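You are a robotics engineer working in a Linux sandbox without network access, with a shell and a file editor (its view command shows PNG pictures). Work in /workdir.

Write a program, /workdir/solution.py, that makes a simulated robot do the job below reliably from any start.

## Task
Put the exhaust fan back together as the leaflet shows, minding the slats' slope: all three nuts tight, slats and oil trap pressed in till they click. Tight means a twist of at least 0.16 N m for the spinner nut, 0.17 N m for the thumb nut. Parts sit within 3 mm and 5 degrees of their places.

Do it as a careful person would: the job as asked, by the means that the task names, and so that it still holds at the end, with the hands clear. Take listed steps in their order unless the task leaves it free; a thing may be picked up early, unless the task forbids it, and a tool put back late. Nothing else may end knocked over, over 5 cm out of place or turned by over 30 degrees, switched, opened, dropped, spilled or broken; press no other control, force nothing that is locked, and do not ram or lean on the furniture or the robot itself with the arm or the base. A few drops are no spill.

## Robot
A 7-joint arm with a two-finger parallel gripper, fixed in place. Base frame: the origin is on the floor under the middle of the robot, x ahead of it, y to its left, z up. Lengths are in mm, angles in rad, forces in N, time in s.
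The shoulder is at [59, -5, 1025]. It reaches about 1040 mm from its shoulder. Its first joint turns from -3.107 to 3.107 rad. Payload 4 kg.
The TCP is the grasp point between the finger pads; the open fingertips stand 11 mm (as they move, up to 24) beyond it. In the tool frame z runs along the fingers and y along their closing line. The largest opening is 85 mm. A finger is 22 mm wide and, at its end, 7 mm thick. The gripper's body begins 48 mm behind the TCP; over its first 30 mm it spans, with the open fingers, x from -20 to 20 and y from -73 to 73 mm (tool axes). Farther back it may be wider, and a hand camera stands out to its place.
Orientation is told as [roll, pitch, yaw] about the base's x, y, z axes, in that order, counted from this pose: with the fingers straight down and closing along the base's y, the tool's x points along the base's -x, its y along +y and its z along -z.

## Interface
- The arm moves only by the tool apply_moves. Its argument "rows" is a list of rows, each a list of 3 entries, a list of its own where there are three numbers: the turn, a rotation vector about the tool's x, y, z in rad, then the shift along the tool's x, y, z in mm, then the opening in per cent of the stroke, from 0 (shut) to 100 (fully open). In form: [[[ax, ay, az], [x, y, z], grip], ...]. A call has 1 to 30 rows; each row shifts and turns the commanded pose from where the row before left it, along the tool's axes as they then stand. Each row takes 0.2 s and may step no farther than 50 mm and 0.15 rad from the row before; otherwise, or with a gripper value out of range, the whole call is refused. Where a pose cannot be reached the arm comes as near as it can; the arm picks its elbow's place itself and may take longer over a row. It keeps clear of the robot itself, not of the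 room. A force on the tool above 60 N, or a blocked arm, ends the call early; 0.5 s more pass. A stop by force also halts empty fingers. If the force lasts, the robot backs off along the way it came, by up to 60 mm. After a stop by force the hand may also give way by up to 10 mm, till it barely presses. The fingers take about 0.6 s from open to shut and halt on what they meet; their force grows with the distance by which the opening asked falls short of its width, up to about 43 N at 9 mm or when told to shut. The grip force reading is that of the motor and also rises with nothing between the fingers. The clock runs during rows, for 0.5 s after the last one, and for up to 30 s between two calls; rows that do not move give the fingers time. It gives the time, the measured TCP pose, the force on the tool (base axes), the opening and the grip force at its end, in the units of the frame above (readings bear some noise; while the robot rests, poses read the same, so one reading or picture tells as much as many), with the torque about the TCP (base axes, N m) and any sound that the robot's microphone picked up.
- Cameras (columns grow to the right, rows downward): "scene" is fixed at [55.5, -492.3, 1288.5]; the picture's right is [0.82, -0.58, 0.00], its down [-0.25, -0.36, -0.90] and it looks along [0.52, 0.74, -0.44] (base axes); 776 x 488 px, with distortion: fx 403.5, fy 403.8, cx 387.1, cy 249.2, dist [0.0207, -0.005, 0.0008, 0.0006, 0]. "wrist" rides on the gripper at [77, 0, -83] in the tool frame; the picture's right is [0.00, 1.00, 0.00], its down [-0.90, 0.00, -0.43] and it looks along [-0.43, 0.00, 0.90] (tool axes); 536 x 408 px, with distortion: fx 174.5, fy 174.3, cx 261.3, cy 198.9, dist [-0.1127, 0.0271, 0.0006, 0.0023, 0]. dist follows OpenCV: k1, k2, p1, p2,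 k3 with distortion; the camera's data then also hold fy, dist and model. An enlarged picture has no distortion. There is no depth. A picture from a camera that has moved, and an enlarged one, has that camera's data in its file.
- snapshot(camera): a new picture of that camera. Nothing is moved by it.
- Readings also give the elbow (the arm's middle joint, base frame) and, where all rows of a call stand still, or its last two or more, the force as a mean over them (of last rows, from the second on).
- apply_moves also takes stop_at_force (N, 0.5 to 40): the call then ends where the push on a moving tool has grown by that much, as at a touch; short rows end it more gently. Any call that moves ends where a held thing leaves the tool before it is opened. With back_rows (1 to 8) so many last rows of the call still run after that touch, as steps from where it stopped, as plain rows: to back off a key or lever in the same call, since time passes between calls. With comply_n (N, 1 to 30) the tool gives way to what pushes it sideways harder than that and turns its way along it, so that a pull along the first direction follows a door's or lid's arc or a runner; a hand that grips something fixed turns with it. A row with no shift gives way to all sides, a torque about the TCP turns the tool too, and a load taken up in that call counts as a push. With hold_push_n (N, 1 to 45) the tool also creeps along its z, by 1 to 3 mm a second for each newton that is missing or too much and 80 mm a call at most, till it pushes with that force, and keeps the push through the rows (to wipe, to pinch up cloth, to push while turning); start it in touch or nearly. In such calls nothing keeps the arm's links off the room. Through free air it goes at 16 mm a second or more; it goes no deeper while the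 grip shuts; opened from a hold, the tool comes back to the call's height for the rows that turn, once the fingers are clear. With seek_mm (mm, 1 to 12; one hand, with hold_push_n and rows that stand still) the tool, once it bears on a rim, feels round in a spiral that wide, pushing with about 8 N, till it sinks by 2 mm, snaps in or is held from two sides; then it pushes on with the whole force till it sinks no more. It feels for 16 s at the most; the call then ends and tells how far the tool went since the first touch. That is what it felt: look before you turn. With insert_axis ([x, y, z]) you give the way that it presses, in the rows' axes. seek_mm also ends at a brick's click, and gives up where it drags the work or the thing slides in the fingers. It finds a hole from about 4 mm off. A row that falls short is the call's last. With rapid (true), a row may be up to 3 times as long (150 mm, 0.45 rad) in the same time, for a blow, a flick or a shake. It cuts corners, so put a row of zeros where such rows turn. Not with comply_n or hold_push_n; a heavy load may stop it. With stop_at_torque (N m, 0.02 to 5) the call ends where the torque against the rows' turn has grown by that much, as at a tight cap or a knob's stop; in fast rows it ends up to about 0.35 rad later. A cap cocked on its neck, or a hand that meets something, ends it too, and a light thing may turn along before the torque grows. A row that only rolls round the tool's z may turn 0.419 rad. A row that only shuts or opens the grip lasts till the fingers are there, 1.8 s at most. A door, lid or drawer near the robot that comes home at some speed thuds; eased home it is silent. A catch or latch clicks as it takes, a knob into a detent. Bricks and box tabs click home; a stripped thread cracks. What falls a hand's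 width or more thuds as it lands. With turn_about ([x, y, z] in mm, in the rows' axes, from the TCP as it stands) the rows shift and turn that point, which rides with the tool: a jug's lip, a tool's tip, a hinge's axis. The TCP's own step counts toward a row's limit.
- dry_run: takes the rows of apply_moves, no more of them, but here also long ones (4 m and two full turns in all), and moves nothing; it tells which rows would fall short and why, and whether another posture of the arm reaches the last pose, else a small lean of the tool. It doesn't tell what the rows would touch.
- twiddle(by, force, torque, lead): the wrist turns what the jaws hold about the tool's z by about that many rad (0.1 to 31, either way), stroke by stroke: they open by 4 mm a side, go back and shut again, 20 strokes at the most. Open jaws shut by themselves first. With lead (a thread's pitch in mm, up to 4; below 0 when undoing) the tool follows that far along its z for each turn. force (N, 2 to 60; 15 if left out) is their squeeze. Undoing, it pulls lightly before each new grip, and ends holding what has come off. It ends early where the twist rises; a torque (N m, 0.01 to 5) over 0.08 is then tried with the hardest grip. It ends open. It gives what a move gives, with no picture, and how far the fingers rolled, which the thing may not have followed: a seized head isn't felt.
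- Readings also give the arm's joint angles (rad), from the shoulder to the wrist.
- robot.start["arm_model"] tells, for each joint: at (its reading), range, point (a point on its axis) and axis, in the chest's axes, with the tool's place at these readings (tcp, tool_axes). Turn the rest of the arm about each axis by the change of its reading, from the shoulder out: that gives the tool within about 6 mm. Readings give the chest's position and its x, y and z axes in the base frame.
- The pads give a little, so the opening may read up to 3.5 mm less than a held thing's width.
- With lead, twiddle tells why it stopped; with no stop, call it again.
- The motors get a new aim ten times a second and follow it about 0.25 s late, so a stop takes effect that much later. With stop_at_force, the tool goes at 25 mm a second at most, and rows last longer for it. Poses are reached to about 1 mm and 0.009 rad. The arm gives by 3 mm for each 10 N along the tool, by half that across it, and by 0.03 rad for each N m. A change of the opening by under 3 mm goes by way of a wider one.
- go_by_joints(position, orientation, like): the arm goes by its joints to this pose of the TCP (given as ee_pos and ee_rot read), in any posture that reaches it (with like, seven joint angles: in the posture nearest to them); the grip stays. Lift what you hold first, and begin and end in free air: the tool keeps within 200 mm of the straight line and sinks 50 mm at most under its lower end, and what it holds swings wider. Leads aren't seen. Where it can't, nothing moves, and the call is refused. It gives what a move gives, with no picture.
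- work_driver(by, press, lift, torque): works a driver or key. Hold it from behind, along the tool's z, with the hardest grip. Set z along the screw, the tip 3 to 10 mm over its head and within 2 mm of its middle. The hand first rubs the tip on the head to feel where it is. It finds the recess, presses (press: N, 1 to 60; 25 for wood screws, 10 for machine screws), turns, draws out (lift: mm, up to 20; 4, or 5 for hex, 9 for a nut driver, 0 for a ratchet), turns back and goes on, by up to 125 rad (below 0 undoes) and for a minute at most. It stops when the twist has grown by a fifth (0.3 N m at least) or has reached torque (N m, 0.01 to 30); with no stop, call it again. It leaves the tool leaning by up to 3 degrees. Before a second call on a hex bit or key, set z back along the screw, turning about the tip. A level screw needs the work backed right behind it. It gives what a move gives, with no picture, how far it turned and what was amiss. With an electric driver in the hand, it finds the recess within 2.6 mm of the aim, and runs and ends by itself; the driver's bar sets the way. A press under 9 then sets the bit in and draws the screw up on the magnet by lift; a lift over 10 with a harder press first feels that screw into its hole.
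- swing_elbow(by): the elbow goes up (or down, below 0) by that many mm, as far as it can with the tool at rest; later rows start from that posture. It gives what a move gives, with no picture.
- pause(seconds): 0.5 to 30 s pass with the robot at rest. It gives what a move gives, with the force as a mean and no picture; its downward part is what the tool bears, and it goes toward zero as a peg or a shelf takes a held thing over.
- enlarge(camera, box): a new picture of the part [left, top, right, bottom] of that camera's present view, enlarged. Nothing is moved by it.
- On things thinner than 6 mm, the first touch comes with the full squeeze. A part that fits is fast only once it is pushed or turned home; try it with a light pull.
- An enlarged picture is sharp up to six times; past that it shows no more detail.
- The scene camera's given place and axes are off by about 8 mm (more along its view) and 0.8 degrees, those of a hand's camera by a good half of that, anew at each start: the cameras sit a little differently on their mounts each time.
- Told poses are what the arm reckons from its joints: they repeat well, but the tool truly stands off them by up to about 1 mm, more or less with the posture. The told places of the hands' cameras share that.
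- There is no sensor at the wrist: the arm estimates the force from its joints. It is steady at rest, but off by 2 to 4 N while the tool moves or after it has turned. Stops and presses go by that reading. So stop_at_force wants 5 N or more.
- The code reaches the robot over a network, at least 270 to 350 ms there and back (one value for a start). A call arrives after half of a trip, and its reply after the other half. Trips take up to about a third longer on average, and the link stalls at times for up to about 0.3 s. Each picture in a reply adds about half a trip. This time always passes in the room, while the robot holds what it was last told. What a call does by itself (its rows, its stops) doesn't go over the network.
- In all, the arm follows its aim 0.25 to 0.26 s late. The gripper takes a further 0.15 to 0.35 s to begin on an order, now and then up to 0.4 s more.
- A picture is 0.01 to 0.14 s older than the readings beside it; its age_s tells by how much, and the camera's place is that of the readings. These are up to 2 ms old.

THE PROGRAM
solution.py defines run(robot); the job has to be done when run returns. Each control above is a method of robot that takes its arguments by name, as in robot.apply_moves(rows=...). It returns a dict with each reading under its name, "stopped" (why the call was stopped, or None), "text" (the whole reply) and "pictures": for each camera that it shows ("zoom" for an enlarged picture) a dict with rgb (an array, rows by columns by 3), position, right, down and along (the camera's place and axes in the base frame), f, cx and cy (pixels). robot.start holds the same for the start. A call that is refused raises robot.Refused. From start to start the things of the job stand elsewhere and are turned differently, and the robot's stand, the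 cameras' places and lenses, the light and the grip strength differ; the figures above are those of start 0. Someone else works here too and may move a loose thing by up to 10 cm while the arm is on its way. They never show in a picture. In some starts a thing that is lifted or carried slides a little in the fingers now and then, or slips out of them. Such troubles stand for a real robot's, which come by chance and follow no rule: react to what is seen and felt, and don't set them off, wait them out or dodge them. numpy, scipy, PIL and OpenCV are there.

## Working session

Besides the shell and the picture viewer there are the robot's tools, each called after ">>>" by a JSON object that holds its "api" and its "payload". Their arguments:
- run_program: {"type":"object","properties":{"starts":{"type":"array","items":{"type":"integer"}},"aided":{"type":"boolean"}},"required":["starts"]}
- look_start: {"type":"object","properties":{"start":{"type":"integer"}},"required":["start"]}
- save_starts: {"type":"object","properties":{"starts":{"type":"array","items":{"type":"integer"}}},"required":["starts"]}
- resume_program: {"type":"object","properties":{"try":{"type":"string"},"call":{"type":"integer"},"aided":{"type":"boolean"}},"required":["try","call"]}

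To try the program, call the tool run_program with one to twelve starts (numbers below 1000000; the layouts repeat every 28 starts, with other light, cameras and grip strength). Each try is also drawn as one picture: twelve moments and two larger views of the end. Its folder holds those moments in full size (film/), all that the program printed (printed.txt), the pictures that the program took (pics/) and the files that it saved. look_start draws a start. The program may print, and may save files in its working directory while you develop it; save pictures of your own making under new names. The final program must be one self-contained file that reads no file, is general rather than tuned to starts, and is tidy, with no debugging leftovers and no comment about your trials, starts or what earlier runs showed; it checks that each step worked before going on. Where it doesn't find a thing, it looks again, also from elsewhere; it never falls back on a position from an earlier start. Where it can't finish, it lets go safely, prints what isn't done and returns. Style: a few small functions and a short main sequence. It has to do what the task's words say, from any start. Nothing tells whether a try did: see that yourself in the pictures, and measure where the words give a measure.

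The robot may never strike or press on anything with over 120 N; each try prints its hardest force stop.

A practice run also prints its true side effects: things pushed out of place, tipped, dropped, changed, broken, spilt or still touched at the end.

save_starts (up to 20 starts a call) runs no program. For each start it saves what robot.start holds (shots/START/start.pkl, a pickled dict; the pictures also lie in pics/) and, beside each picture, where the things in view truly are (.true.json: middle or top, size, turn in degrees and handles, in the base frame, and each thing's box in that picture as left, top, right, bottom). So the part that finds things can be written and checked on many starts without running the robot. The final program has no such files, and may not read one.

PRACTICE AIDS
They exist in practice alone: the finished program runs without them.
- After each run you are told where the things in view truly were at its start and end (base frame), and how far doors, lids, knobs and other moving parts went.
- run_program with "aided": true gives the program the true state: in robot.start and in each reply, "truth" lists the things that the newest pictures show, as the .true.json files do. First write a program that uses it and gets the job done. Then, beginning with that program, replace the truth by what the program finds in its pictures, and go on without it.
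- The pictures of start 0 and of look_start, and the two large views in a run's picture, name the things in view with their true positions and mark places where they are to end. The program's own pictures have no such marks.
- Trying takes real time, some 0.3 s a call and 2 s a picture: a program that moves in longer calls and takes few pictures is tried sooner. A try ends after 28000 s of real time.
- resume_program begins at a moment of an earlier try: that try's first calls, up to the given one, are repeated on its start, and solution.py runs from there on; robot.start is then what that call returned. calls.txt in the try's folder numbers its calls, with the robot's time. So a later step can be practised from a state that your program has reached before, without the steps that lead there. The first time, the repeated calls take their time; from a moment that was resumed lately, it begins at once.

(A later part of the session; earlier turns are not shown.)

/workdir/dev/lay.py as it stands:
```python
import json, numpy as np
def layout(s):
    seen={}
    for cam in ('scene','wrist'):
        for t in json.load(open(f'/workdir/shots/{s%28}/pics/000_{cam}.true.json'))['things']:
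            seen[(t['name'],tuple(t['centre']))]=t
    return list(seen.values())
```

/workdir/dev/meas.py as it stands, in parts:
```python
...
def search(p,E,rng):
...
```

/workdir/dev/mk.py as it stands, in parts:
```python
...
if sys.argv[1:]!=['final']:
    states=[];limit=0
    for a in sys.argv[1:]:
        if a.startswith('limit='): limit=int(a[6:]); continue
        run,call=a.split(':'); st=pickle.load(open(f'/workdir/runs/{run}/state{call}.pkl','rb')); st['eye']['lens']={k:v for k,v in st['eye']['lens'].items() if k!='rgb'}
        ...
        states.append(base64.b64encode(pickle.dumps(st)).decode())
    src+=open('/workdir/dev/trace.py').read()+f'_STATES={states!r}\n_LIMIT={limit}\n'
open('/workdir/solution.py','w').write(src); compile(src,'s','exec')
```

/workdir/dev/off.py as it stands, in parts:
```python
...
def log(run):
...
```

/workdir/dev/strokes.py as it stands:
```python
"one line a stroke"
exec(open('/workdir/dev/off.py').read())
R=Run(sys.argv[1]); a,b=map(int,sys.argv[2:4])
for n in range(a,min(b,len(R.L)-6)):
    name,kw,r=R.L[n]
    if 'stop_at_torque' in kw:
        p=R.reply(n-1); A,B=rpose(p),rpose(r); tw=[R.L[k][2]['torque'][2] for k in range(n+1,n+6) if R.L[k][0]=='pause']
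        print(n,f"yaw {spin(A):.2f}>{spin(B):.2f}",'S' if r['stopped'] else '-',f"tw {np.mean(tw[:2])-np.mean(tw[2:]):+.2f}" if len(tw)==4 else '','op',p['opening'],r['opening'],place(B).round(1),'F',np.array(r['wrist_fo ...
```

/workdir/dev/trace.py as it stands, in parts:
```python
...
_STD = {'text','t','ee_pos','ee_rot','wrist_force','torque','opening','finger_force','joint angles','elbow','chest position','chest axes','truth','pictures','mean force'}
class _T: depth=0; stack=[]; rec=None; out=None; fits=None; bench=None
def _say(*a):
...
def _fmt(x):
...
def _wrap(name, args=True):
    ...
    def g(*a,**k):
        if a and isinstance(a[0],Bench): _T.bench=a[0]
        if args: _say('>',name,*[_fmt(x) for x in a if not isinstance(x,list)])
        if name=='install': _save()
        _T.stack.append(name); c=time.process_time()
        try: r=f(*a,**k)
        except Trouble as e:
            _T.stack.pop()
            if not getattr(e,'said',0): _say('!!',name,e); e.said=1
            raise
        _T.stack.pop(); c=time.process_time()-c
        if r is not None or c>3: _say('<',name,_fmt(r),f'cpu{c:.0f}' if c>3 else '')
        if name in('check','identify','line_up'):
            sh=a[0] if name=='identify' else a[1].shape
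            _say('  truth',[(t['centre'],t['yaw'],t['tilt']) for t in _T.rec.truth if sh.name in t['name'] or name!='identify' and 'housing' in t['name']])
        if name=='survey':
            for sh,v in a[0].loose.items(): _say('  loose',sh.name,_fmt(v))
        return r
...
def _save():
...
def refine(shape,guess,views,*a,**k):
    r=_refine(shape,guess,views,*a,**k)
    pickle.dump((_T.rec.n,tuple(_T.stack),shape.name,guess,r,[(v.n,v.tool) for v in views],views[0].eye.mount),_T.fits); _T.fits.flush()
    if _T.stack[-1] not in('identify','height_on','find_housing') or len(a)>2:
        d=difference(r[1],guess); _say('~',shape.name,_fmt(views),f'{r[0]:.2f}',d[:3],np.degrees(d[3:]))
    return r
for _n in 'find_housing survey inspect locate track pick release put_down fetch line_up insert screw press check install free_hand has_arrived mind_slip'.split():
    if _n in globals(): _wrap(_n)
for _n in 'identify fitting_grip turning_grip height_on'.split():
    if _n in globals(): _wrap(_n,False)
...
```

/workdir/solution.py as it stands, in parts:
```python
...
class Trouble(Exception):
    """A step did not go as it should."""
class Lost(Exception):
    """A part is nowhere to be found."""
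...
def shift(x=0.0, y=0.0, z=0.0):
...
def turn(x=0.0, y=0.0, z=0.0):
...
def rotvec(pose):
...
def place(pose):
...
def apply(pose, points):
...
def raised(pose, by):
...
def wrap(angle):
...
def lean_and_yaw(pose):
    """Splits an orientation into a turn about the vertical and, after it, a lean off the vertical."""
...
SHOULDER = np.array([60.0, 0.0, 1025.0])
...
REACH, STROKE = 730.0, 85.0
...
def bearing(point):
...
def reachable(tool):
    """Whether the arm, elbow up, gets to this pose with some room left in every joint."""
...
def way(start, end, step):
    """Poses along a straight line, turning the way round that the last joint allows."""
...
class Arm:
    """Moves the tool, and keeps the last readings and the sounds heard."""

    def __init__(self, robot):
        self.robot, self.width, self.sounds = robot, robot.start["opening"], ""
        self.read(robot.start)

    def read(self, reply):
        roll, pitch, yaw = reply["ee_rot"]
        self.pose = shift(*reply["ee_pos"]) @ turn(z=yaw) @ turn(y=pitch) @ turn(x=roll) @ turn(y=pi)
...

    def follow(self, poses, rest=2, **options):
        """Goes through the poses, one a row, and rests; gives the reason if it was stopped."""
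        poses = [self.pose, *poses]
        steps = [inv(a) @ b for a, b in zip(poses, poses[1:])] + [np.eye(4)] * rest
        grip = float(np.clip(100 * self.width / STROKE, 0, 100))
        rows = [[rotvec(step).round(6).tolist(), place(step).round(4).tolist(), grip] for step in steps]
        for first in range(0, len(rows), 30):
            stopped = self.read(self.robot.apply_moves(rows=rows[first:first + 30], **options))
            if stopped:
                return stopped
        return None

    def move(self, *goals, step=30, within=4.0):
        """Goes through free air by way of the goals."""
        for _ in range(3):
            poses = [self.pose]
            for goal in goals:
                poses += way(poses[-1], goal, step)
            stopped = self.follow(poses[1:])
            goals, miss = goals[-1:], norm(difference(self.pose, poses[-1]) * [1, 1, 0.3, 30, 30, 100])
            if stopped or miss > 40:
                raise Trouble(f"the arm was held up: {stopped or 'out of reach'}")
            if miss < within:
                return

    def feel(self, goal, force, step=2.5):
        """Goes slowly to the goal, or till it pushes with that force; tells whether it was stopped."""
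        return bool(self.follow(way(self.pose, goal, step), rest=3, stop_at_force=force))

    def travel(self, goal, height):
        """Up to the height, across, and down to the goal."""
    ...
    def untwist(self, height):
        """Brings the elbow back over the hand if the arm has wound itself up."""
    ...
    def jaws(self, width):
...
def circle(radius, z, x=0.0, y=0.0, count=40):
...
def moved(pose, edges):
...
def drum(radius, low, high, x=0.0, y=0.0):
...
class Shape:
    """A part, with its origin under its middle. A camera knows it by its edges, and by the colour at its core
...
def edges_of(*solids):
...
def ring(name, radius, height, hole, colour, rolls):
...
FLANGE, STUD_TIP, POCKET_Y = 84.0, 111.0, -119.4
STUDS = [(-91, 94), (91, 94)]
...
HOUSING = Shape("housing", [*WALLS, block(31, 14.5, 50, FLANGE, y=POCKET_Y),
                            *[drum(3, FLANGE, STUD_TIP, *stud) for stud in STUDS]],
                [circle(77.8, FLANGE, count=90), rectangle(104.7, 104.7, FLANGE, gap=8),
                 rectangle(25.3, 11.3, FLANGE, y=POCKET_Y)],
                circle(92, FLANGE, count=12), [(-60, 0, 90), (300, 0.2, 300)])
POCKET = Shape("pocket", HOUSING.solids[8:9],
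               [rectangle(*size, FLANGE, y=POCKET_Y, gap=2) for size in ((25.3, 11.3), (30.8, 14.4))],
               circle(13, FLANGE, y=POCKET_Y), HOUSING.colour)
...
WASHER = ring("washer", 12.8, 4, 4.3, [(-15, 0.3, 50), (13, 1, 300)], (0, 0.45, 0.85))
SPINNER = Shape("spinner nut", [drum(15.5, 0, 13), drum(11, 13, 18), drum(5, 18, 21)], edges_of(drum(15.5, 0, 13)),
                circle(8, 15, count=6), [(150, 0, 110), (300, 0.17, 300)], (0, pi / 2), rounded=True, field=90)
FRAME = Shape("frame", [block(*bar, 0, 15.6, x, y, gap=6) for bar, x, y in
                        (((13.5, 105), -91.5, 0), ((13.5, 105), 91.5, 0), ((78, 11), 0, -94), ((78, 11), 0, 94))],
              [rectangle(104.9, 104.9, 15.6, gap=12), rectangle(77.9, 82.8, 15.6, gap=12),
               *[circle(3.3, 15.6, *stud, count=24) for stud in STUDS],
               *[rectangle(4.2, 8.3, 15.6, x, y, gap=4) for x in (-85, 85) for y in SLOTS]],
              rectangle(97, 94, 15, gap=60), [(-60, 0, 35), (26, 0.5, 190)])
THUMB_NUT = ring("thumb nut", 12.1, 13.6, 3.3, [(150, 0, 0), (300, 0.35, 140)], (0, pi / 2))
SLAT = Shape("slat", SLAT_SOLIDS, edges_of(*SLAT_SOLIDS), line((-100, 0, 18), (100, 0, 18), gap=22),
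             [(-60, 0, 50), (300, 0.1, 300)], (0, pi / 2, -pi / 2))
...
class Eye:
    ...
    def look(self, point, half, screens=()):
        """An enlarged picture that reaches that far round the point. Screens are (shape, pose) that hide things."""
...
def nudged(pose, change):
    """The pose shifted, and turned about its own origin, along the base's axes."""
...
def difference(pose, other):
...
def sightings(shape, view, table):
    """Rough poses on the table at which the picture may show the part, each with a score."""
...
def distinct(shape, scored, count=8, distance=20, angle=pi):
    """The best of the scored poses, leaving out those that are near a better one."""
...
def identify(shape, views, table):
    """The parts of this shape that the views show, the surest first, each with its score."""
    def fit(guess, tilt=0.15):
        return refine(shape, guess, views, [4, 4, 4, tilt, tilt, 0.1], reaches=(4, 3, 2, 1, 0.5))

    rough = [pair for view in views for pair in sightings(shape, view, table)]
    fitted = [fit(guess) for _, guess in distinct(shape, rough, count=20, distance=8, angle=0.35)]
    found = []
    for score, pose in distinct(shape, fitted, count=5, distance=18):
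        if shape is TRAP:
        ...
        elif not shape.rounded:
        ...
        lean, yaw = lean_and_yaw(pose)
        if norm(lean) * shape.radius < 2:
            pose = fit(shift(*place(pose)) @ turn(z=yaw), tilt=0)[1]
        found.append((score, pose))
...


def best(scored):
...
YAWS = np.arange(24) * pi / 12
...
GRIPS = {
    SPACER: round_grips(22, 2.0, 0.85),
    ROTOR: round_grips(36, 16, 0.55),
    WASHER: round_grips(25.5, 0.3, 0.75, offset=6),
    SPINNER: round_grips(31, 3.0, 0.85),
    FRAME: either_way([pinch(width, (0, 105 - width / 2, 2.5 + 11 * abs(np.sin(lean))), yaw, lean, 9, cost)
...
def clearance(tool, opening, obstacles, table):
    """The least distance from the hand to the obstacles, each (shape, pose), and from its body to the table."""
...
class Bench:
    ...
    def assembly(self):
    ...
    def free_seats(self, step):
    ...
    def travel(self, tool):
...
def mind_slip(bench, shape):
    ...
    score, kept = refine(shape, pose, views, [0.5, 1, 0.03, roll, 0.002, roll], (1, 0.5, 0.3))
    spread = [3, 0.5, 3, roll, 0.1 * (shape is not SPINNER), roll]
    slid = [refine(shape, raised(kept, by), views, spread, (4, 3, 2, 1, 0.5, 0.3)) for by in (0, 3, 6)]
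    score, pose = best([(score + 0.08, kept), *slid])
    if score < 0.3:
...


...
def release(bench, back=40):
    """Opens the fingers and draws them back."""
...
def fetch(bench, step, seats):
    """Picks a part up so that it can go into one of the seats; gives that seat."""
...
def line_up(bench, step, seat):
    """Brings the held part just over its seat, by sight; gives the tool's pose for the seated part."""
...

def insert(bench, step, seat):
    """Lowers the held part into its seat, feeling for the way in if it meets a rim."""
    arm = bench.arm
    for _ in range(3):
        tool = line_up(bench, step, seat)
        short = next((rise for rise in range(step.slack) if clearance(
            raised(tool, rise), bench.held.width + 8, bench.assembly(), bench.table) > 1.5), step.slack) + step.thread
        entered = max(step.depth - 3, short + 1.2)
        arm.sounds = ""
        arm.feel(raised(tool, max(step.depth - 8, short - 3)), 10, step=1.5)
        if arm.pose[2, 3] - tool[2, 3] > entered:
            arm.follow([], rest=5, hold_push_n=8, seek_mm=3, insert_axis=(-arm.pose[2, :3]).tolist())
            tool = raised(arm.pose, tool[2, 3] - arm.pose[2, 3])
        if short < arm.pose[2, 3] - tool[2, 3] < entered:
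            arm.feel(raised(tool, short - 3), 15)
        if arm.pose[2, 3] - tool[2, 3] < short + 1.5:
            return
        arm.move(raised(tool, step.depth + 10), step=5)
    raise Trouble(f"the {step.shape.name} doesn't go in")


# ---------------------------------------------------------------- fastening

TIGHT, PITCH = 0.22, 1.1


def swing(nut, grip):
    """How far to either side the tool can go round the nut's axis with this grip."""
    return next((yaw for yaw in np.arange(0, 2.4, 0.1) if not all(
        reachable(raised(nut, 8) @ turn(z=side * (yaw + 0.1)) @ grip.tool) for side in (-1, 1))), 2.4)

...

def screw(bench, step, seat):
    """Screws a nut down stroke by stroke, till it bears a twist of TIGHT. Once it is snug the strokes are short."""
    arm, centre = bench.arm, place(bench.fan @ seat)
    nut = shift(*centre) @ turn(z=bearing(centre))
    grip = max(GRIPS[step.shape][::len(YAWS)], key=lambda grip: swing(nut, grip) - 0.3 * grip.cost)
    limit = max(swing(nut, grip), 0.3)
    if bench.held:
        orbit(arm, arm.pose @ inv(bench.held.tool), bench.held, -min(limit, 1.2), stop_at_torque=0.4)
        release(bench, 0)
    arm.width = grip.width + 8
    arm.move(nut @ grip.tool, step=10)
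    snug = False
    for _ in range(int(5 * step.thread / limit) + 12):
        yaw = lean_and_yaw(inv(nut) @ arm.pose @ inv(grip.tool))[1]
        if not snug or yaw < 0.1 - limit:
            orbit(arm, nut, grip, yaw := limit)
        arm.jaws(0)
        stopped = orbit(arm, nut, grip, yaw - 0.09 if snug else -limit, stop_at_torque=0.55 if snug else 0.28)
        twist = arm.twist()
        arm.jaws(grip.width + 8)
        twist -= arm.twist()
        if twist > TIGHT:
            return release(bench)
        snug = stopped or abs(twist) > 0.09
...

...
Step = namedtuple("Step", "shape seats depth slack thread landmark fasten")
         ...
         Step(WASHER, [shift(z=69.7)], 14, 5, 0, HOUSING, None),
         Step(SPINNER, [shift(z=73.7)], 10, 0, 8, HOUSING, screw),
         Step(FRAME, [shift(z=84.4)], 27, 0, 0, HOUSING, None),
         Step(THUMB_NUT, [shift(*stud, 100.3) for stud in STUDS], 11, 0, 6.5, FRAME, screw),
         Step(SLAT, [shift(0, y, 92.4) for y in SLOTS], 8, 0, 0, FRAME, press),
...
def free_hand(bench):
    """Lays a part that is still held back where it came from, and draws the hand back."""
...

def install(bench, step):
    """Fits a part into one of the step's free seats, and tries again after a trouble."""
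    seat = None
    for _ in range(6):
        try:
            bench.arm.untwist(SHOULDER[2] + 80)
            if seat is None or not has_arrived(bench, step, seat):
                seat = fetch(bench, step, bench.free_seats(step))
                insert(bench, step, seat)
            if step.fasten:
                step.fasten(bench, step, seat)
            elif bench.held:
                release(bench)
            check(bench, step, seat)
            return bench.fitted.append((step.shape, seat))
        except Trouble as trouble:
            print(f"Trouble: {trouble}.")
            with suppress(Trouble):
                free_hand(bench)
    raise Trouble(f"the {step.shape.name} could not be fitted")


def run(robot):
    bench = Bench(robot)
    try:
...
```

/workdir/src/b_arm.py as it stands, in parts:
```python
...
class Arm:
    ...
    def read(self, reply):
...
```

```bash
cd /workdir && ls -t /tmp/*.py | head -5; f=$(ls -t /tmp/*.py | sed -n 2p); cat $f; grep -h "stopped\|short\|reach" runs/01[67]*/trace.txt | sed -E 's/.*\[.(stopped|.*short)/\1/; s/[0-9.]+/N/g' | cut -c1-220 | sort | uniq -c | sort -rn | head -20
```

```text
/tmp/tw.py
/tmp/n.py
/tmp/v.py
/tmp/d2.py
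/tmp/c.py
exec(open('/workdir/dev/off.py').read())
name=sys.argv[1]
cases=[]
for s in (9,15,1,4,11,18):
    R=Run(f'017_start{s}'); dz=R.state(30)['fan'][2,3]-740; k=0
    for i,f in enumerate(R.F):
        if f[2]==name and f[1][-1]=='pick' and len(f[5])==3 and k<2:
            k+=1; t=min(R.truth(f[5][2][0],name),key=lambda t:norm(t['centre']-place(f[3])))
            P=shift(*t['centre'][:2],t['foot_top_z'][0]+dz); n=R.F[i+1][5][0][0]; n2=R.F[i+2][5][0][0]
            vs=[R.view(n) for n,_ in f[5]]+[R.view(n),R.view(n2)]; vs[-1].tool=vs[-2].tool
            cases.append((P,vs))
    del R
def make(p):
    r0,r1,h,x=p
    if name=='thumb nut': return Shape('s',[drum(min(r0,r1),0,h)],[circle(r0,0),circle(r1,h),circle(3.3,x,count=20)],circle(8,15,count=6),0,rounded=True)
    return Shape('s',[drum(min(r0,r1),x,h),drum(11,h,18),drum(5,18,21)],[circle(r0,x),circle(r1,h)],circle(8,15,count=6),0,rounded=True)
def ev(p):
    sh=make(p); return np.mean([refine(sh,P,vs,[1,1,.01,0,0,0],(2,1,.5))[0] for P,vs in cases])
p=np.array([12.1,12.1,13.6,13.6] if name=='thumb nut' else [15.5,15.5,13,0]); b=ev(p); print(len(cases),p,b)
for st in (.4,.2,.2):
    for i in range(4):
        for d in (1,-1):
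            while True:
                q=p.copy(); q[i]+=d*st*(1 if i<2 else 1.5); e=ev(q)
                if e>b: p,b=q,e
                else: break
    print(p,b,flush=True)
sh=make(p)
for P,vs in cases:
    s,Q=refine(sh,P,vs,[1,1,.01,0,0,0],(2,1,.5)); s2,Q2=refine(sh,Q,vs[:2],[4,4,4,.15,.15,0],(4,3,2,1,.5)); s3,Q3=refine(sh,Q,vs[-1:],[3,3,3,0,0,0],(2,1,.5,.3)); s4,Q4=refine(sh,Q,vs[-1:],[3,3,0,0,0,0],(2,1,.5,.3))
    print(f'{s:.2f} two {s2:.2f}',difference(Q2,Q)[:5],f'hand {s3:.2f}',difference(Q3,Q)[:3],f'{s4:.2f}',difference(Q4,Q)[:2])
    119 stopped in row N: the torque grew by the amount asked; the commanded pose is now the measured one']
     15 stopped in row N: the held thing left the tool; the commanded pose is now the measured one']
     14 stopped in row N: the force on the tool changed by as much as was asked; the commanded pose now lies on the row's line, as far along as the tool got"]
      3  N  N     N apply N {'push_n': N, 'eek_mm': N} [N, N, N] F [-N, -N, N] Tz N op N ['the tool went since the first touch: [-N, -N, -N]', 'stopped in row N: it sank and bears again, or is held from two sides; the commanded 
      2 out of reach, approached as far as the arm can: row N (row N: joint N at its end (N is at the shoulder); short by N mm and N rad)']
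      2  N  N     N apply N {'push_n': N, 'eek_mm': N} [N, N, N] F [-N, N, N] Tz -N op N ['the tool went since the first touch: [-N, -N, -N]', 'stopped in row N: it sank and bears again, or is held from two sides; the commanded 
      2   N  N     !! line_up the arm was held up: stopped in row N: the held thing left the tool; the commanded pose is now the measured one
      1  N  N     N apply N {'push_n': N, 'eek_mm': N} [N, N, N] F [-N, N, N] Tz N op N ['the tool went since the first touch: [-N, -N, -N]', 'stopped in row N: it sank and bears again, or is held from two sides; the commanded p
      1  N  N     N apply N {'push_n': N, 'eek_mm': N} [N, N, N] F [-N, -N, N] Tz N op N ['the tool went since the first touch: [N, N, -N]', 'stopped in row N: it sank and bears again, or is held from two sides; the commanded po
      1   N  N     N apply N {'push_n': N, 'eek_mm': N} [N, N, N] F [-N, -N, N] Tz N op N ['the tool went since the first touch: [-N, -N, -N]', 'stopped in row N: it sank and bears again, or is held from two sides; the commanded
      1   N  N       N apply N  [N, N, N] F [N, -N, N] Tz N op N ['heard: thud', 'stopped in row N: the held thing left the tool; the commanded pose is now the measured one']
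```

```bash
cd /workdir && python3 dev/strokes.py 017_start15 300 440 | cut -c1-60; echo; python3 dev/strokes.py 017_start9 560 720 | cut -c1-60; grep -h "out of reach" runs/01[67]*/trace.txt | cut -c1-250; python3 - <<'E'
exec(open('/workdir/dev/off.py').read())
for s in (9,15,1,4,11,18):
    L=log(f'017_start{s}'); print(s,max(r.get('finger_force',0) for _,_,r in L[:200]))
E
```

```text
307 yaw 2.41>-2.40 - tw +0.00 op 7.6 7.6 [698.4 168.4 840.8]
315 yaw 2.41>-2.41 - tw +0.03 op 7.6 7.6 [699.  169.3 841.2]
323 yaw 2.40>0.40 S tw +0.03 op 7.6 7.2 [698.8 169.3 841.5] 
330 yaw 0.40>0.31 - tw -0.06 op 7.2 7.6 [699.  169.3 841.5] 
338 yaw 2.40>-2.41 - tw +0.04 op 7.6 7.6 [698.2 168.3 841.8]
346 yaw 2.41>-1.60 S tw -0.10 op 7.6 7.6 [699.3 166.3 839.3]
353 yaw -1.60>-1.69 - tw +0.02 op 7.6 7.2 [699.1 166.1 839.3
361 yaw 2.40>-2.40 - tw +0.07 op 7.6 7.6 [698.4 168.6 841.5]
369 yaw 2.41>-2.41 - tw -0.05 op 7.6 7.6 [698.4 168.2 840.8]
377 yaw 2.40>-2.41 - tw +0.04 op 7.6 7.6 [698.4 168.8 841.1]

563 yaw 0.75>0.66 - tw +0.09 op 24.8 24.8 [718.  293.9 871.5
571 yaw 1.40>0.73 S tw +0.03 op 24.8 24.8 [719.2 295.5 868.5
578 yaw 0.73>0.64 - tw -0.11 op 24.8 24.8 [719.  295.6 868.5
585 yaw 0.64>0.55 - tw -0.11 op 24.8 24.5 [718.7 295.7 869.5
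592 yaw 0.55>0.46 - tw +0.01 op 24.5 24.5 [719.  296.2 870.7
600 yaw 1.40>-1.41 - tw -0.07 op 24.8 24.8 [719.3 300.2 869.
608 yaw 1.40>-1.41 - tw -0.07 op 23.1 23.1 [719.5 299.4 869.
616 yaw 1.40>-1.40 - tw +0.01 op 24.8 24.8 [719.4 299.3 869.
624 yaw 1.40>-1.40 - tw +0.08 op 24.0 23.1 [719.  299.3 870.
632 yaw 1.40>-1.40 - tw -0.05 op 24.8 24.8 [719.9 298.6 869.
640 yaw 1.40>1.11 S tw -0.24 op 24.0 23.1 [720.7 294.9 870.1
647 yaw 1.11>1.02 - tw +0.19 op 23.1 23.1 [720.6 295.3 870.4
654 yaw 1.02>0.94 - tw +0.17 op 23.1 23.1 [720.3 295.4 870.4
661 yaw 0.93>0.84 - tw +0.12 op 23.1 24.0 [720.4 295.1 869.9
668 yaw 0.84>0.75 - tw +0.17 op 24.0 24.5 [720.4 295.7 869.9
675 yaw 0.74>0.66 - tw -0.01 op 24.5 24.8 [720.1 295.4 870.3
683 yaw 1.40>-0.65 S tw +0.09 op 24.8 23.1 [718.7 297.  869.
690 yaw -0.65>-0.74 - tw +0.17 op 23.1 23.6 [718.7 297.3 869
697 yaw -0.75>-0.83 - tw -0.01 op 23.6 24.5 [718.9 297.4 869
705 yaw 1.40>0.84 S tw +0.14 op 24.8 23.6 [720.1 294.6 869.3
 363  710.8   . apply 13 {'torque': 0.4} [778.2, 210.4, 875.3] F [-2.1, -1.0, 6.6] Tz -0.16 op 23.1 ['out of reach, approached as far as the arm can: row 11 (row 11: joint 4 at its end (1 is at the shoulder); short by 2.0 mm and 0.105 rad)']
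 636 1284.7   . apply 13 {'torque': 0.4} [764.5, 29.8, 873.7] F [8.3, 0.3, 8.6] Tz 0.04 op 23.1 ['out of reach, approached as far as the arm can: row 8 (row 8: joint 4 at its end (1 is at the shoulder); short by 2.0 mm and 0.052 rad)']
9 20.5
15 28.6
1 37.3
4 44.6
11 33.4
18 22.6
```

```bash
cd /workdir && cp -r src /tmp/src_017 && python3 - <<'E'
import re
def sub(path, old, new):
    s=open(path).read(); assert s.count(old)==1,(path,old[:60],s.count(old)); open(path,'w').write(s.replace(old,new))
def fn(path,name,new):
    s=open(path).read()
    m=re.search(r'^( *)def %s\(.*?(?=^\1(def |@|class )|^\S|\Z)'%name,s,re.S|re.M)
    start=m.start(); ind=m.group(1)
    rest=s[start:].split('\n'); k=1
    while k<len(rest) and (rest[k].strip()=='' or rest[k].startswith(ind+' ')): k+=1
    while rest[k-1].strip()=='': k-=1
    open(path,'w').write(s[:start]+new.strip('\n')+'\n'+'\n'.join(rest[k:]))
import inspect
open('dev/ed.py','w').write('''import re,glob
def _file(test):
    hits=[f for f in glob.glob('/workdir/src/*.py') if test(open(f).read())]; assert len(hits)==1,hits; return hits[0]
def sub(old,new):
    try: path=_file(lambda s:old in s)
    except AssertionError: raise SystemExit('NOT FOUND: '+old[:80])
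    s=open(path).read(); assert s.count(old)==1,(old[:60],s.count(old)); open(path,'w').write(s.replace(old,new))
def fn(name,new):
    pat=r'^( *)def %s\\('%name; path=_file(lambda s:re.search(pat,s,re.M)); s=open(path).read(); m=re.search(pat,s,re.M)
    rest=s[m.start():].split('\\n'); k=1
    while k<len(rest) and (rest[k].strip()=='' or rest[k].startswith(m.group(1)+' ')): k+=1
    while rest[k-1].strip()=='': k-=1
    open(path,'w').write(s[:m.start()]+new.strip('\\n')+'\\n'+'\\n'.join(rest[k:]))
''')
E
cat > /tmp/e.py <<'E'
exec(open('/workdir/dev/ed.py').read())
sub('''SPINNER = Shape("spinner nut", [drum(15.5, 0, 13), drum(11, 13, 18), drum(5, 18, 21)], edges_of(drum(15.5, 0, 13)),
                circle(8, 15, count=6), [(150, 0, 110), (300, 0.17, 300)], (0, pi / 2), rounded=True, field=90)''',
'''SPINNER = Shape("spinner nut", [drum(16.3, 0, 10.6), drum(11, 10.6, 18), drum(5, 18, 21)],
                [circle(16.3, 0), circle(16.3, 10.6)], circle(8, 15, count=6),
                [(150, 0, 110), (300, 0.17, 300)], (0, pi / 2), rounded=True, field=90)''')
sub('''THUMB_NUT = ring("thumb nut", 12.1, 13.6, 3.3, [(150, 0, 0), (300, 0.35, 140)], (0, pi / 2))''',
'''THUMB_NUT = Shape("thumb nut", [drum(11.7, 0, 13.6)],
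                  [circle(12.7, 0), circle(11.7, 13.6), circle(3.3, 13.6, count=20)], circle(7.7, 12.6, count=6),
                  [(150, 0, 0), (300, 0.35, 140)], (0, pi / 2), rounded=True, field=90)
NUTS = (SPINNER, THUMB_NUT)''')
sub('''        if norm(lean) * shape.radius < 2:''','''        if norm(lean) < (0.45 if shape in NUTS else 2 / shape.radius):''')
sub('''"""Moves the tool, and keeps the last readings and the sounds heard."""''','''"""Moves the tool. Keeps the pose that it is aimed at, the last readings and the sounds heard."""''')
fn('read','''
    def read(self, reply, aim=None):
        roll, pitch, yaw = reply["ee_rot"]
        self.pose = shift(*reply["ee_pos"]) @ turn(z=yaw) @ turn(y=pitch) @ turn(x=roll) @ turn(y=pi)
        self.aim = self.pose if aim is None or reply["stopped"] or "out of reach" in reply["text"] else aim
        self.opening, self.joints = reply["opening"], reply["joint angles"]
        self.force, self.torque = reply["wrist_force"], reply["torque"][2]
        self.sounds += str(reply.get("heard", ""))
        return reply["stopped"]
''')
fn('follow','''
    def follow(self, poses, rest=2, **options):
        """Goes through the poses, one a row, and rests; gives the reason if it was stopped."""
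        poses = [self.aim, *poses]
        poses += poses[-1:] * rest
        grip = float(np.clip(100 * self.width / STROKE, 0, 100))
        for part in (poses[first:first + 31] for first in range(0, len(poses) - 1, 30)):
            steps = [inv(a) @ b for a, b in zip(part, part[1:])]
            rows = [[rotvec(step).round(6).tolist(), place(step).round(4).tolist(), grip] for step in steps]
            reply = self.robot.apply_moves(rows=rows, **options)
            if self.read(reply, None if "hold_push_n" in options else part[-1]):
                return reply["stopped"]
        return None
''')
fn('move','''
    def move(self, *goals, step=30, within=4.0):
        """Goes through free air by way of the goals."""
        for _ in range(3):
            poses = [self.aim]
            for goal in goals:
                poses += way(poses[-1], goal, step)
            stopped = self.follow(poses[1:])
            goals, miss = goals[-1:], norm(difference(self.pose, poses[-1]) * [1, 1, 0.3, 30, 30, 100])
            if stopped or miss > 40 or norm(self.force) > 18:
                raise Trouble(f"the arm was held up: {stopped or 'it falls short or presses on something'}")
            self.aim = self.pose
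            if miss < within:
                return
''')
sub('''self.follow(way(self.pose, goal, step), rest=3''','''self.follow(way(self.aim, goal, step), rest=3''')
fn('track','''
def fit_fan(shape, guess, views, reaches):
    """Measures the fan's pose by the edges of the housing, its pocket or the frame; gives a score with it."""
    offset = shift(z=FLANGE + 0.4) if shape is FRAME else np.eye(4)
    spread = [reaches[0], reaches[0], 0.1, 0, 0, reaches[0] * (0.001 if shape is POCKET else 0.01)]
    score, pose = refine(shape, guess @ offset, views, spread, reaches)
    return score, pose @ inv(offset)


def track(bench, shape):
    """Corrects the fan's pose by a look at this landmark, past the part in the hand."""
    screens = [pair for pair in bench.assembly()[1:] if pair[0] is not shape]
    screens.append((bench.source[0], bench.arm.pose @ inv(bench.held.tool)))
    y, half, reach = (POCKET_Y, 45, 2) if shape is POCKET else (0, 130, 3)
    view = bench.eye.look(apply(bench.fan, [0, y, FLANGE]), half, screens)
    score, pose = fit_fan(shape, bench.fan, [view], (reach, 2, 1, 0.5, 0.5))
    if score < 0.4:
        raise Trouble("the housing is not where it was")
    bench.fan = pose


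def find_fan(bench, step):
    """Measures the fan's pose from above, and searches round its last place if it has been moved."""
    framed = any(shape is FRAME for shape, _ in bench.fitted)
    shapes = [FRAME] if framed else [HOUSING, FRAME] if step.shape is FRAME else [HOUSING]
    for height, half in ((240, 145), (400, 260), (240, 145)):
        views = bench.views(apply(bench.fan, [0, 0, FLANGE]), height, half, [(0, 0.3), (0, -0.3)])
        guesses = [bench.fan]
        for view in views if half > 200 else []:
            for _, pose in distinct(shapes[0], sightings(shapes[0], view, bench.table + FLANGE * framed), count=2):
                x, y, _, _, _, yaw = difference(pose, bench.fan)
                guesses.append(nudged(bench.fan, [x, y, 0, 0, 0, wrap(4 * yaw) / 4]))
        score, pose = best([fit_fan(shape, guess, views, (8, 6, 4, 3, 2, 1, 0.5, 0.5)[first:])
                            for shape in shapes for guess in guesses for first in (0, 4)])
        if score > 0.5:
            bench.fan = pose
        if score > 0.65 and half < 200:
            return
    if score < 0.5:
        raise Trouble("the housing is not to be seen")
''')
fn('height_on','''
def height_over(bench, step, seat):
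    """Looks the fan over; gives how high over this seat a part is seen, or None if there is none."""
    find_fan(bench, step)
    seated = bench.fan @ seat
    views = bench.views(apply(seated, step.shape.middle), 220, step.shape.field + 10, [(0, -0.4), (0, 0.4)],
                        screens=[pair for pair in bench.assembly() if pair[0] in (HOUSING, FRAME, SLAT)])
    score, pose = best([refine(step.shape, raised(seated, rise), views, [0.7, 0.7, 2, 0.01, 0.01, 0.003])
                        for rise in np.arange(0, step.depth + 3, 3)])
    return pose[2, 3] - seated[2, 3] if score > 0.45 else None
''')
sub('''    spread = [3, 0.5, 3, roll, 0.1 * (shape is not SPINNER), roll]
    slid = [refine(shape, raised(kept, by), views, spread, (4, 3, 2, 1, 0.5, 0.3)) for by in (0, 3, 6)]
''','''    tilt = 0.08 * (shape not in NUTS)
    slid = [refine(shape, slip @ kept, views, [3, 0.5, 3, roll, tilt, roll], (4, 3, 2, 1, 0.5, 0.3))
            for slip in (np.eye(4), shift(z=3), shift(z=6), turn(y=tilt), turn(y=-tilt))]
''')
fn('insert','''
def insert(bench, step, seat):
    """Lowers the held part into its seat, feeling for the way in if it meets a rim."""
    arm = bench.arm
    for _ in range(3):
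        tool = line_up(bench, step, seat)
        short = next((rise for rise in range(step.slack) if clearance(
            raised(tool, rise), bench.held.width + 8, bench.assembly(), bench.table) > 1.5), step.slack) + step.thread
        entered = max(step.depth - 3, short + 1.7)
        arm.sounds = ""
        arm.feel(raised(tool, max(step.depth - 8, short - 3)), 10, step=1.5)
        if arm.pose[2, 3] - tool[2, 3] > entered:
            arm.follow([], rest=5, hold_push_n=8, seek_mm=3, insert_axis=(-arm.pose[2, :3]).tolist())
            tool = raised(arm.pose, tool[2, 3] - arm.pose[2, 3])
        if short < arm.pose[2, 3] - tool[2, 3] < entered and not step.thread:
            arm.feel(raised(tool, short - 3), 15)
        if arm.pose[2, 3] - tool[2, 3] < short + 1.7 or not lift_off(arm, raised(tool, step.depth + 10)):
            return
    raise Trouble(f"the {step.shape.name} doesn't go in")


def lift_off(arm, goal):
    """Lifts the held part to the goal. If the fan holds on to it, goes back down and tells so by False."""
    pressed = arm.pose
    arm.follow([raised(pressed, 1)])
    if arm.feel(goal, 8, step=1.5):
        arm.follow(way(arm.aim, pressed, 1.5))
        return False
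    return True
''')
sub('TIGHT, PITCH = 0.22, 1.1','TIGHT, PITCH = 0.25, 1.05')
fn('orbit','''
def orbit(arm, nut, grip, end, rest=1):
    """Takes the tool round the nut's axis to that yaw, rising and sinking with the thread. Only a pure roll may go
    in long rows, so an upright tool makes up its height in the last one."""
    start = lean_and_yaw(inv(nut) @ arm.aim @ inv(grip.tool))[1]
    upright = grip.tool[2, 2] < -0.9999 and norm(place(grip.tool)[:2]) < 0.3
    yaws = np.linspace(start, end, int(abs(end - start) / (0.3 if upright else 0.12)) + 2)[1:]
    poses = [nut @ shift(z=yaw * PITCH / (2 * pi)) @ turn(z=yaw) @ grip.tool for yaw in yaws]
    if upright:
        poses = [arm.aim @ turn(z=start - yaw) for yaw in yaws] + poses[-1:]
    arm.follow(poses, rest)


def start_thread(bench):
    """Turns the nut that is still held, and pressed on its thread, back and then on; lets go of it."""
    nut = bench.arm.aim @ inv(bench.held.tool)
    nut = shift(*place(nut)) @ turn(z=lean_and_yaw(nut)[1])
    grip = bench.held._replace(tool=inv(nut) @ bench.arm.aim)
    for side in (1, -1):
        orbit(bench.arm, nut, grip, side * min(swing(nut, grip, [side]), 1.6))
    release(bench, 0)


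def tighten(arm, nut, grip, start):
    """Turns the nut on in short steps with the hardest grip. It is tight if its ribs force the fingers apart,
    or if it bears a twist of TIGHT."""
    orbit(arm, nut, grip, start)
    arm.jaws(0)
    if arm.opening < grip.width - 4:
        raise Trouble("the nut is not between the fingers")
    openings, torques = [arm.opening], [arm.torque]
    while len(openings) < 12 and openings[-1] - min(openings) < 1.1 and torques[-1] - min(torques) < 0.5:
        orbit(arm, nut, grip, start - 0.09 * len(openings), rest=2)
        openings.append(arm.opening)
        torques.append(arm.torque)
    twist = arm.twist()
    arm.jaws(grip.width + grip.spare)
    return openings[-1] - min(openings) >= 1.1 or min(twist - arm.twist(), twist - min(torques)) > TIGHT
''')
fn('swing','''
def swing(nut, grip, sides=(-1, 1)):
    """How far to these sides the tool can go round the nut's axis with this grip."""
    return next((yaw for yaw in np.arange(0, 2.4, 0.1) if not all(
        reachable(raised(nut, rise) @ turn(z=side * (yaw + 0.1)) @ grip.tool) for side in sides for rise in (0, 8))), 2.4)
''')
fn('screw','''
def screw(bench, step, seat):
    """Runs a nut down with a light grip, which slips once the nut is snug, and then tightens it."""
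    arm, centre = bench.arm, place(bench.fan @ seat)
    if bench.held:
        start_thread(bench)
    nut = shift(*centre) @ turn(z=bearing(centre))
    grip = max(GRIPS[step.shape][::len(YAWS)], key=lambda grip: swing(nut, grip) - 0.3 * grip.cost)
    limit = max(swing(nut, grip), 0.5)
    arm.width = grip.width + grip.spare
    if norm(place(arm.pose) - centre) > 60:
        bench.travel(raised(nut @ grip.tool, 30))
    arm.move(nut @ grip.tool, step=10, within=0.7)
    for turns in (5.5, 0.7, 0.7, 0.7, 1.5, 1.5, 1.5):
        for _ in range(max(1, round(turns * pi / limit))):
            orbit(arm, nut, grip, limit)
            arm.jaws(grip.width - 3.5)
            orbit(arm, nut, grip, -limit)
            arm.jaws(grip.width + grip.spare)
        if tighten(arm, nut, grip, 0.5):
            return release(bench)
    raise Trouble(f"the {step.shape.name} doesn't get tight")
''')
fn('check','')
fn('has_arrived','')
sub('Step(SPINNER, [shift(z=73.7)], 10, 0, 8,','Step(SPINNER, [shift(z=73.7)], 10, 0, 7,')
sub('for stud in STUDS], 11, 0, 6.5,','for stud in STUDS], 11, 0, 6.8,')
fn('install','''
def install(bench, step):
    """Fits a part into one of the step's free seats and looks whether it sits; tries again after a trouble."""
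    seat = None
    for _ in range(6):
        try:
            bench.arm.untwist(SHOULDER[2] + 80)
            if seat is None or height_over(bench, step, seat) is None:
                seat = fetch(bench, step, bench.free_seats(step))
                insert(bench, step, seat)
            if step.fasten:
                step.fasten(bench, step, seat)
            elif bench.held:
                release(bench)
            height = height_over(bench, step, seat)
            if height is None or height > 2:
                raise Trouble(f"the {step.shape.name} is not seen in its place")
            return bench.fitted.append((step.shape, seat))
        except Trouble as trouble:
            print(f"Trouble: {trouble}.")
            with suppress(Trouble):
                free_hand(bench)
    raise Trouble(f"the {step.shape.name} could not be fitted")
''')
E
python3 /tmp/e.py && python3 - <<'E'
p='/workdir/dev/trace.py'; s=open(p).read()
s=s.replace("line_up insert screw press check install free_hand has_arrived mind_slip","line_up insert screw press height_over find_fan install free_hand mind_slip start_thread lift_off")
s=s.replace("'identify fitting_grip turning_grip height_on'","'identify fitting_grip turning_grip tighten'")
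s=s.replace("if name in('check','identify','line_up')","if name in('height_over','identify','line_up')")
s=s.replace("if _T.stack[-1] not in('identify','height_on','find_housing') or len(a)>2:","if _T.stack[-1] in('height_over','find_fan'): _T.tries.append((r[0],shape.name,_fmt(views),difference(r[1],_T.first if _T.tries else guess))); _T.first=_T.first if len(_T.tries)>1 else guess\n    elif _T.stack[-1] not in('identify','find_housing') or len(a)>2:")
s=s.replace("        if r is not None or c>3: _say","        if _T.tries:\n            t=max(_T.tries,key=lambda t:t[0]); _say('~',t[1],t[2],f'{t[0]:.2f}',t[3][:3],np.degrees(t[3][3:]),len(_T.tries)); _T.tries.clear()\n        if r is not None or c>3: _say")
s=s.replace("class _T: depth=0;","class _T: tries=[]; troubles=0; t0=time.time(); depth=0;")
s=s.replace("        if name=='install': _save()","        if name=='install': _save()\n        if name=='free_hand': _T.troubles+=1\n        if name in('fetch','height_over','survey') and (_T.troubles>=_TROUBLES or _T.rec.t-_T.rec.start['t']>_SIM): raise Lost('dev limit')")
open(p,'w').write(s)
p='/workdir/dev/mk.py'; s=open(p).read()
s=s.replace("states=[];limit=0","states=[];o=dict(limit=0,troubles=4,sim=2000)")
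s=s.replace("if a.startswith('limit='): limit=int(a[6:]); continue","if '=' in a: o[a.split('=')[0]]=int(a.split('=')[1]); continue")
s=s.replace("_LIMIT={limit}\\n'","_LIMIT,_TROUBLES,_SIM={tuple(o.values())}\\n'")
open(p,'w').write(s)
E
cd /workdir && python3 dev/mk.py && grep -n "SOUND\|lift_off" solution.py | head
```

```text
991:        if arm.pose[2, 3] - tool[2, 3] < short + 1.7 or not lift_off(arm, raised(tool, step.depth + 10)):
996:def lift_off(arm, goal):
1235:for _n in 'find_housing survey inspect locate track pick release put_down fetch line_up insert screw press height_over find_fan install free_hand mind_slip start_thread lift_off'.split():
```

```bash
cd /workdir && cat > /tmp/e.py <<'E'
exec(open('/workdir/dev/ed.py').read())
sub('''    for height, half in ((240, 145), (400, 260), (240, 145)):
        views = bench.views(apply(bench.fan, [0, 0, FLANGE]), height, half, [(0, 0.3), (0, -0.3)])''','''    screens = [pair for pair in bench.assembly() if pair[0] in (THUMB_NUT, SLAT)]
    for height, half in ((240, 145), (400, 260), (240, 145)):
        views = bench.views(apply(bench.fan, [0, 0, FLANGE]), height, half, [(0, 0.3), (0, -0.3)], screens=screens)''')
E
python3 /tmp/e.py && python3 dev/mk.py troubles=3 sim=1800 && python3 dev/t_plan.py 0 1 2 3 4 8 9 10 11 13 15 18
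```

```text
0 spac 0.1 | roto 0.0 | wash 0.0 | spin 0.0 | fram 0.0/22 | thum 0.2 | thum 0.0 | slat 0.3/12 | slat 0.3/12 | slat 0.3/12 | slat 0.2/12 | slat 0.3/12 | oil  0.3/27
1 spac 0.0 | roto 0.1 | wash 0.0 | spin 0.4 | fram 0.0/27 | thum 0.2 | thum 0.1 | slat 0.3/12 | slat 0.3/12 | slat 0.3/12 | slat 0.0/20 | slat 0.3/12 | oil  0.2/27
2 spac 0.5 | roto 0.0 | wash 0.0 | spin 0.0 | fram 0.1/27 | thum 0.0 | thum 0.0 | slat 0.0/20 | slat 0.0/20 | slat 0.0/20 | slat 0.0/20 | slat 0.3/12 | oil  0.1/56
3 spac 0.1 | roto 0.0 | wash 0.0 | spin 0.4 | fram 0.0/27 | thum 0.1 | thum 0.0 | slat 0.0/20 | slat 0.3/12 | slat 0.3/12 | slat 0.3/12 | slat TURN n2 0s | oil  0.1/27
4 spac 0.4 | roto 0.0 | wash 0.0 | spin 0.0 | fram 0.0/27 | thum 0.1 | thum 0.0 | slat 0.3/12 | slat 0.2/12 | slat 0.2/12 | slat 0.2/12 | slat 0.2/12 | oil  0.0/56
8 spac 0.0 | roto 0.0 | wash 0.0 | spin 0.1 | fram 0.0/27 | thum 0.2 | thum 0.1 | slat 0.3/12 | slat 0.3/12 | slat 0.3/12 | slat 0.2/12 | slat 0.0/20 | oil  0.0/27
9 spac 0.0 | roto 0.0 | wash 0.0 | spin 0.1 | fram 0.0/27 | thum 0.1 | thum 0.2 | slat 0.3/12 | slat 0.2/12 | slat 0.2/12 | slat 0.2/12 | slat 0.2/12 | oil  0.0/27
10 spac 0.0 | roto 0.0 | wash 0.0 | spin 0.0 | fram 0.0/22 | thum 0.0 | thum 0.0 | slat 0.2/12 | slat 0.2/12 | slat 0.2/12 | slat 0.0/20 | slat 0.0/20 | oil  0.0/56
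11 spac 0.0 | roto 0.0 | wash 0.4 | spin 0.0 | fram 0.0/22 | thum 0.0 | thum 0.0 | slat 0.3/12 | slat 0.3/12 | slat 0.2/12 | slat 0.2/12 | slat 0.2/12 | oil  0.1/27
13 spac 0.0 | roto 0.0 | wash 0.0 | spin 0.1 | fram 0.0/27 | thum 0.0 | thum 0.0 | slat 0.3/12 | slat 0.3/12 | slat 0.3/12 | slat 0.3/12 | slat 0.2/12 | oil  0.0/27
15 spac 0.0 | roto 0.0 | wash 0.0 | spin 0.0 | fram 0.0/22 | thum 0.3 | thum 0.1 | slat 0.3/12 | slat 0.3/12 | slat 0.2/12 | slat 0.2/12 | slat 0.2/12 | oil  0.0/27
18 spac 0.0 | roto 0.0 | wash 0.0 | spin 0.2 | fram 0.0/22 | thum 0.2 | thum 0.0 | slat 0.3/12 | slat 0.3/12 | slat 0.2/20 | slat 0.3/12 | slat 0.2/12 | oil  0.0/27
```

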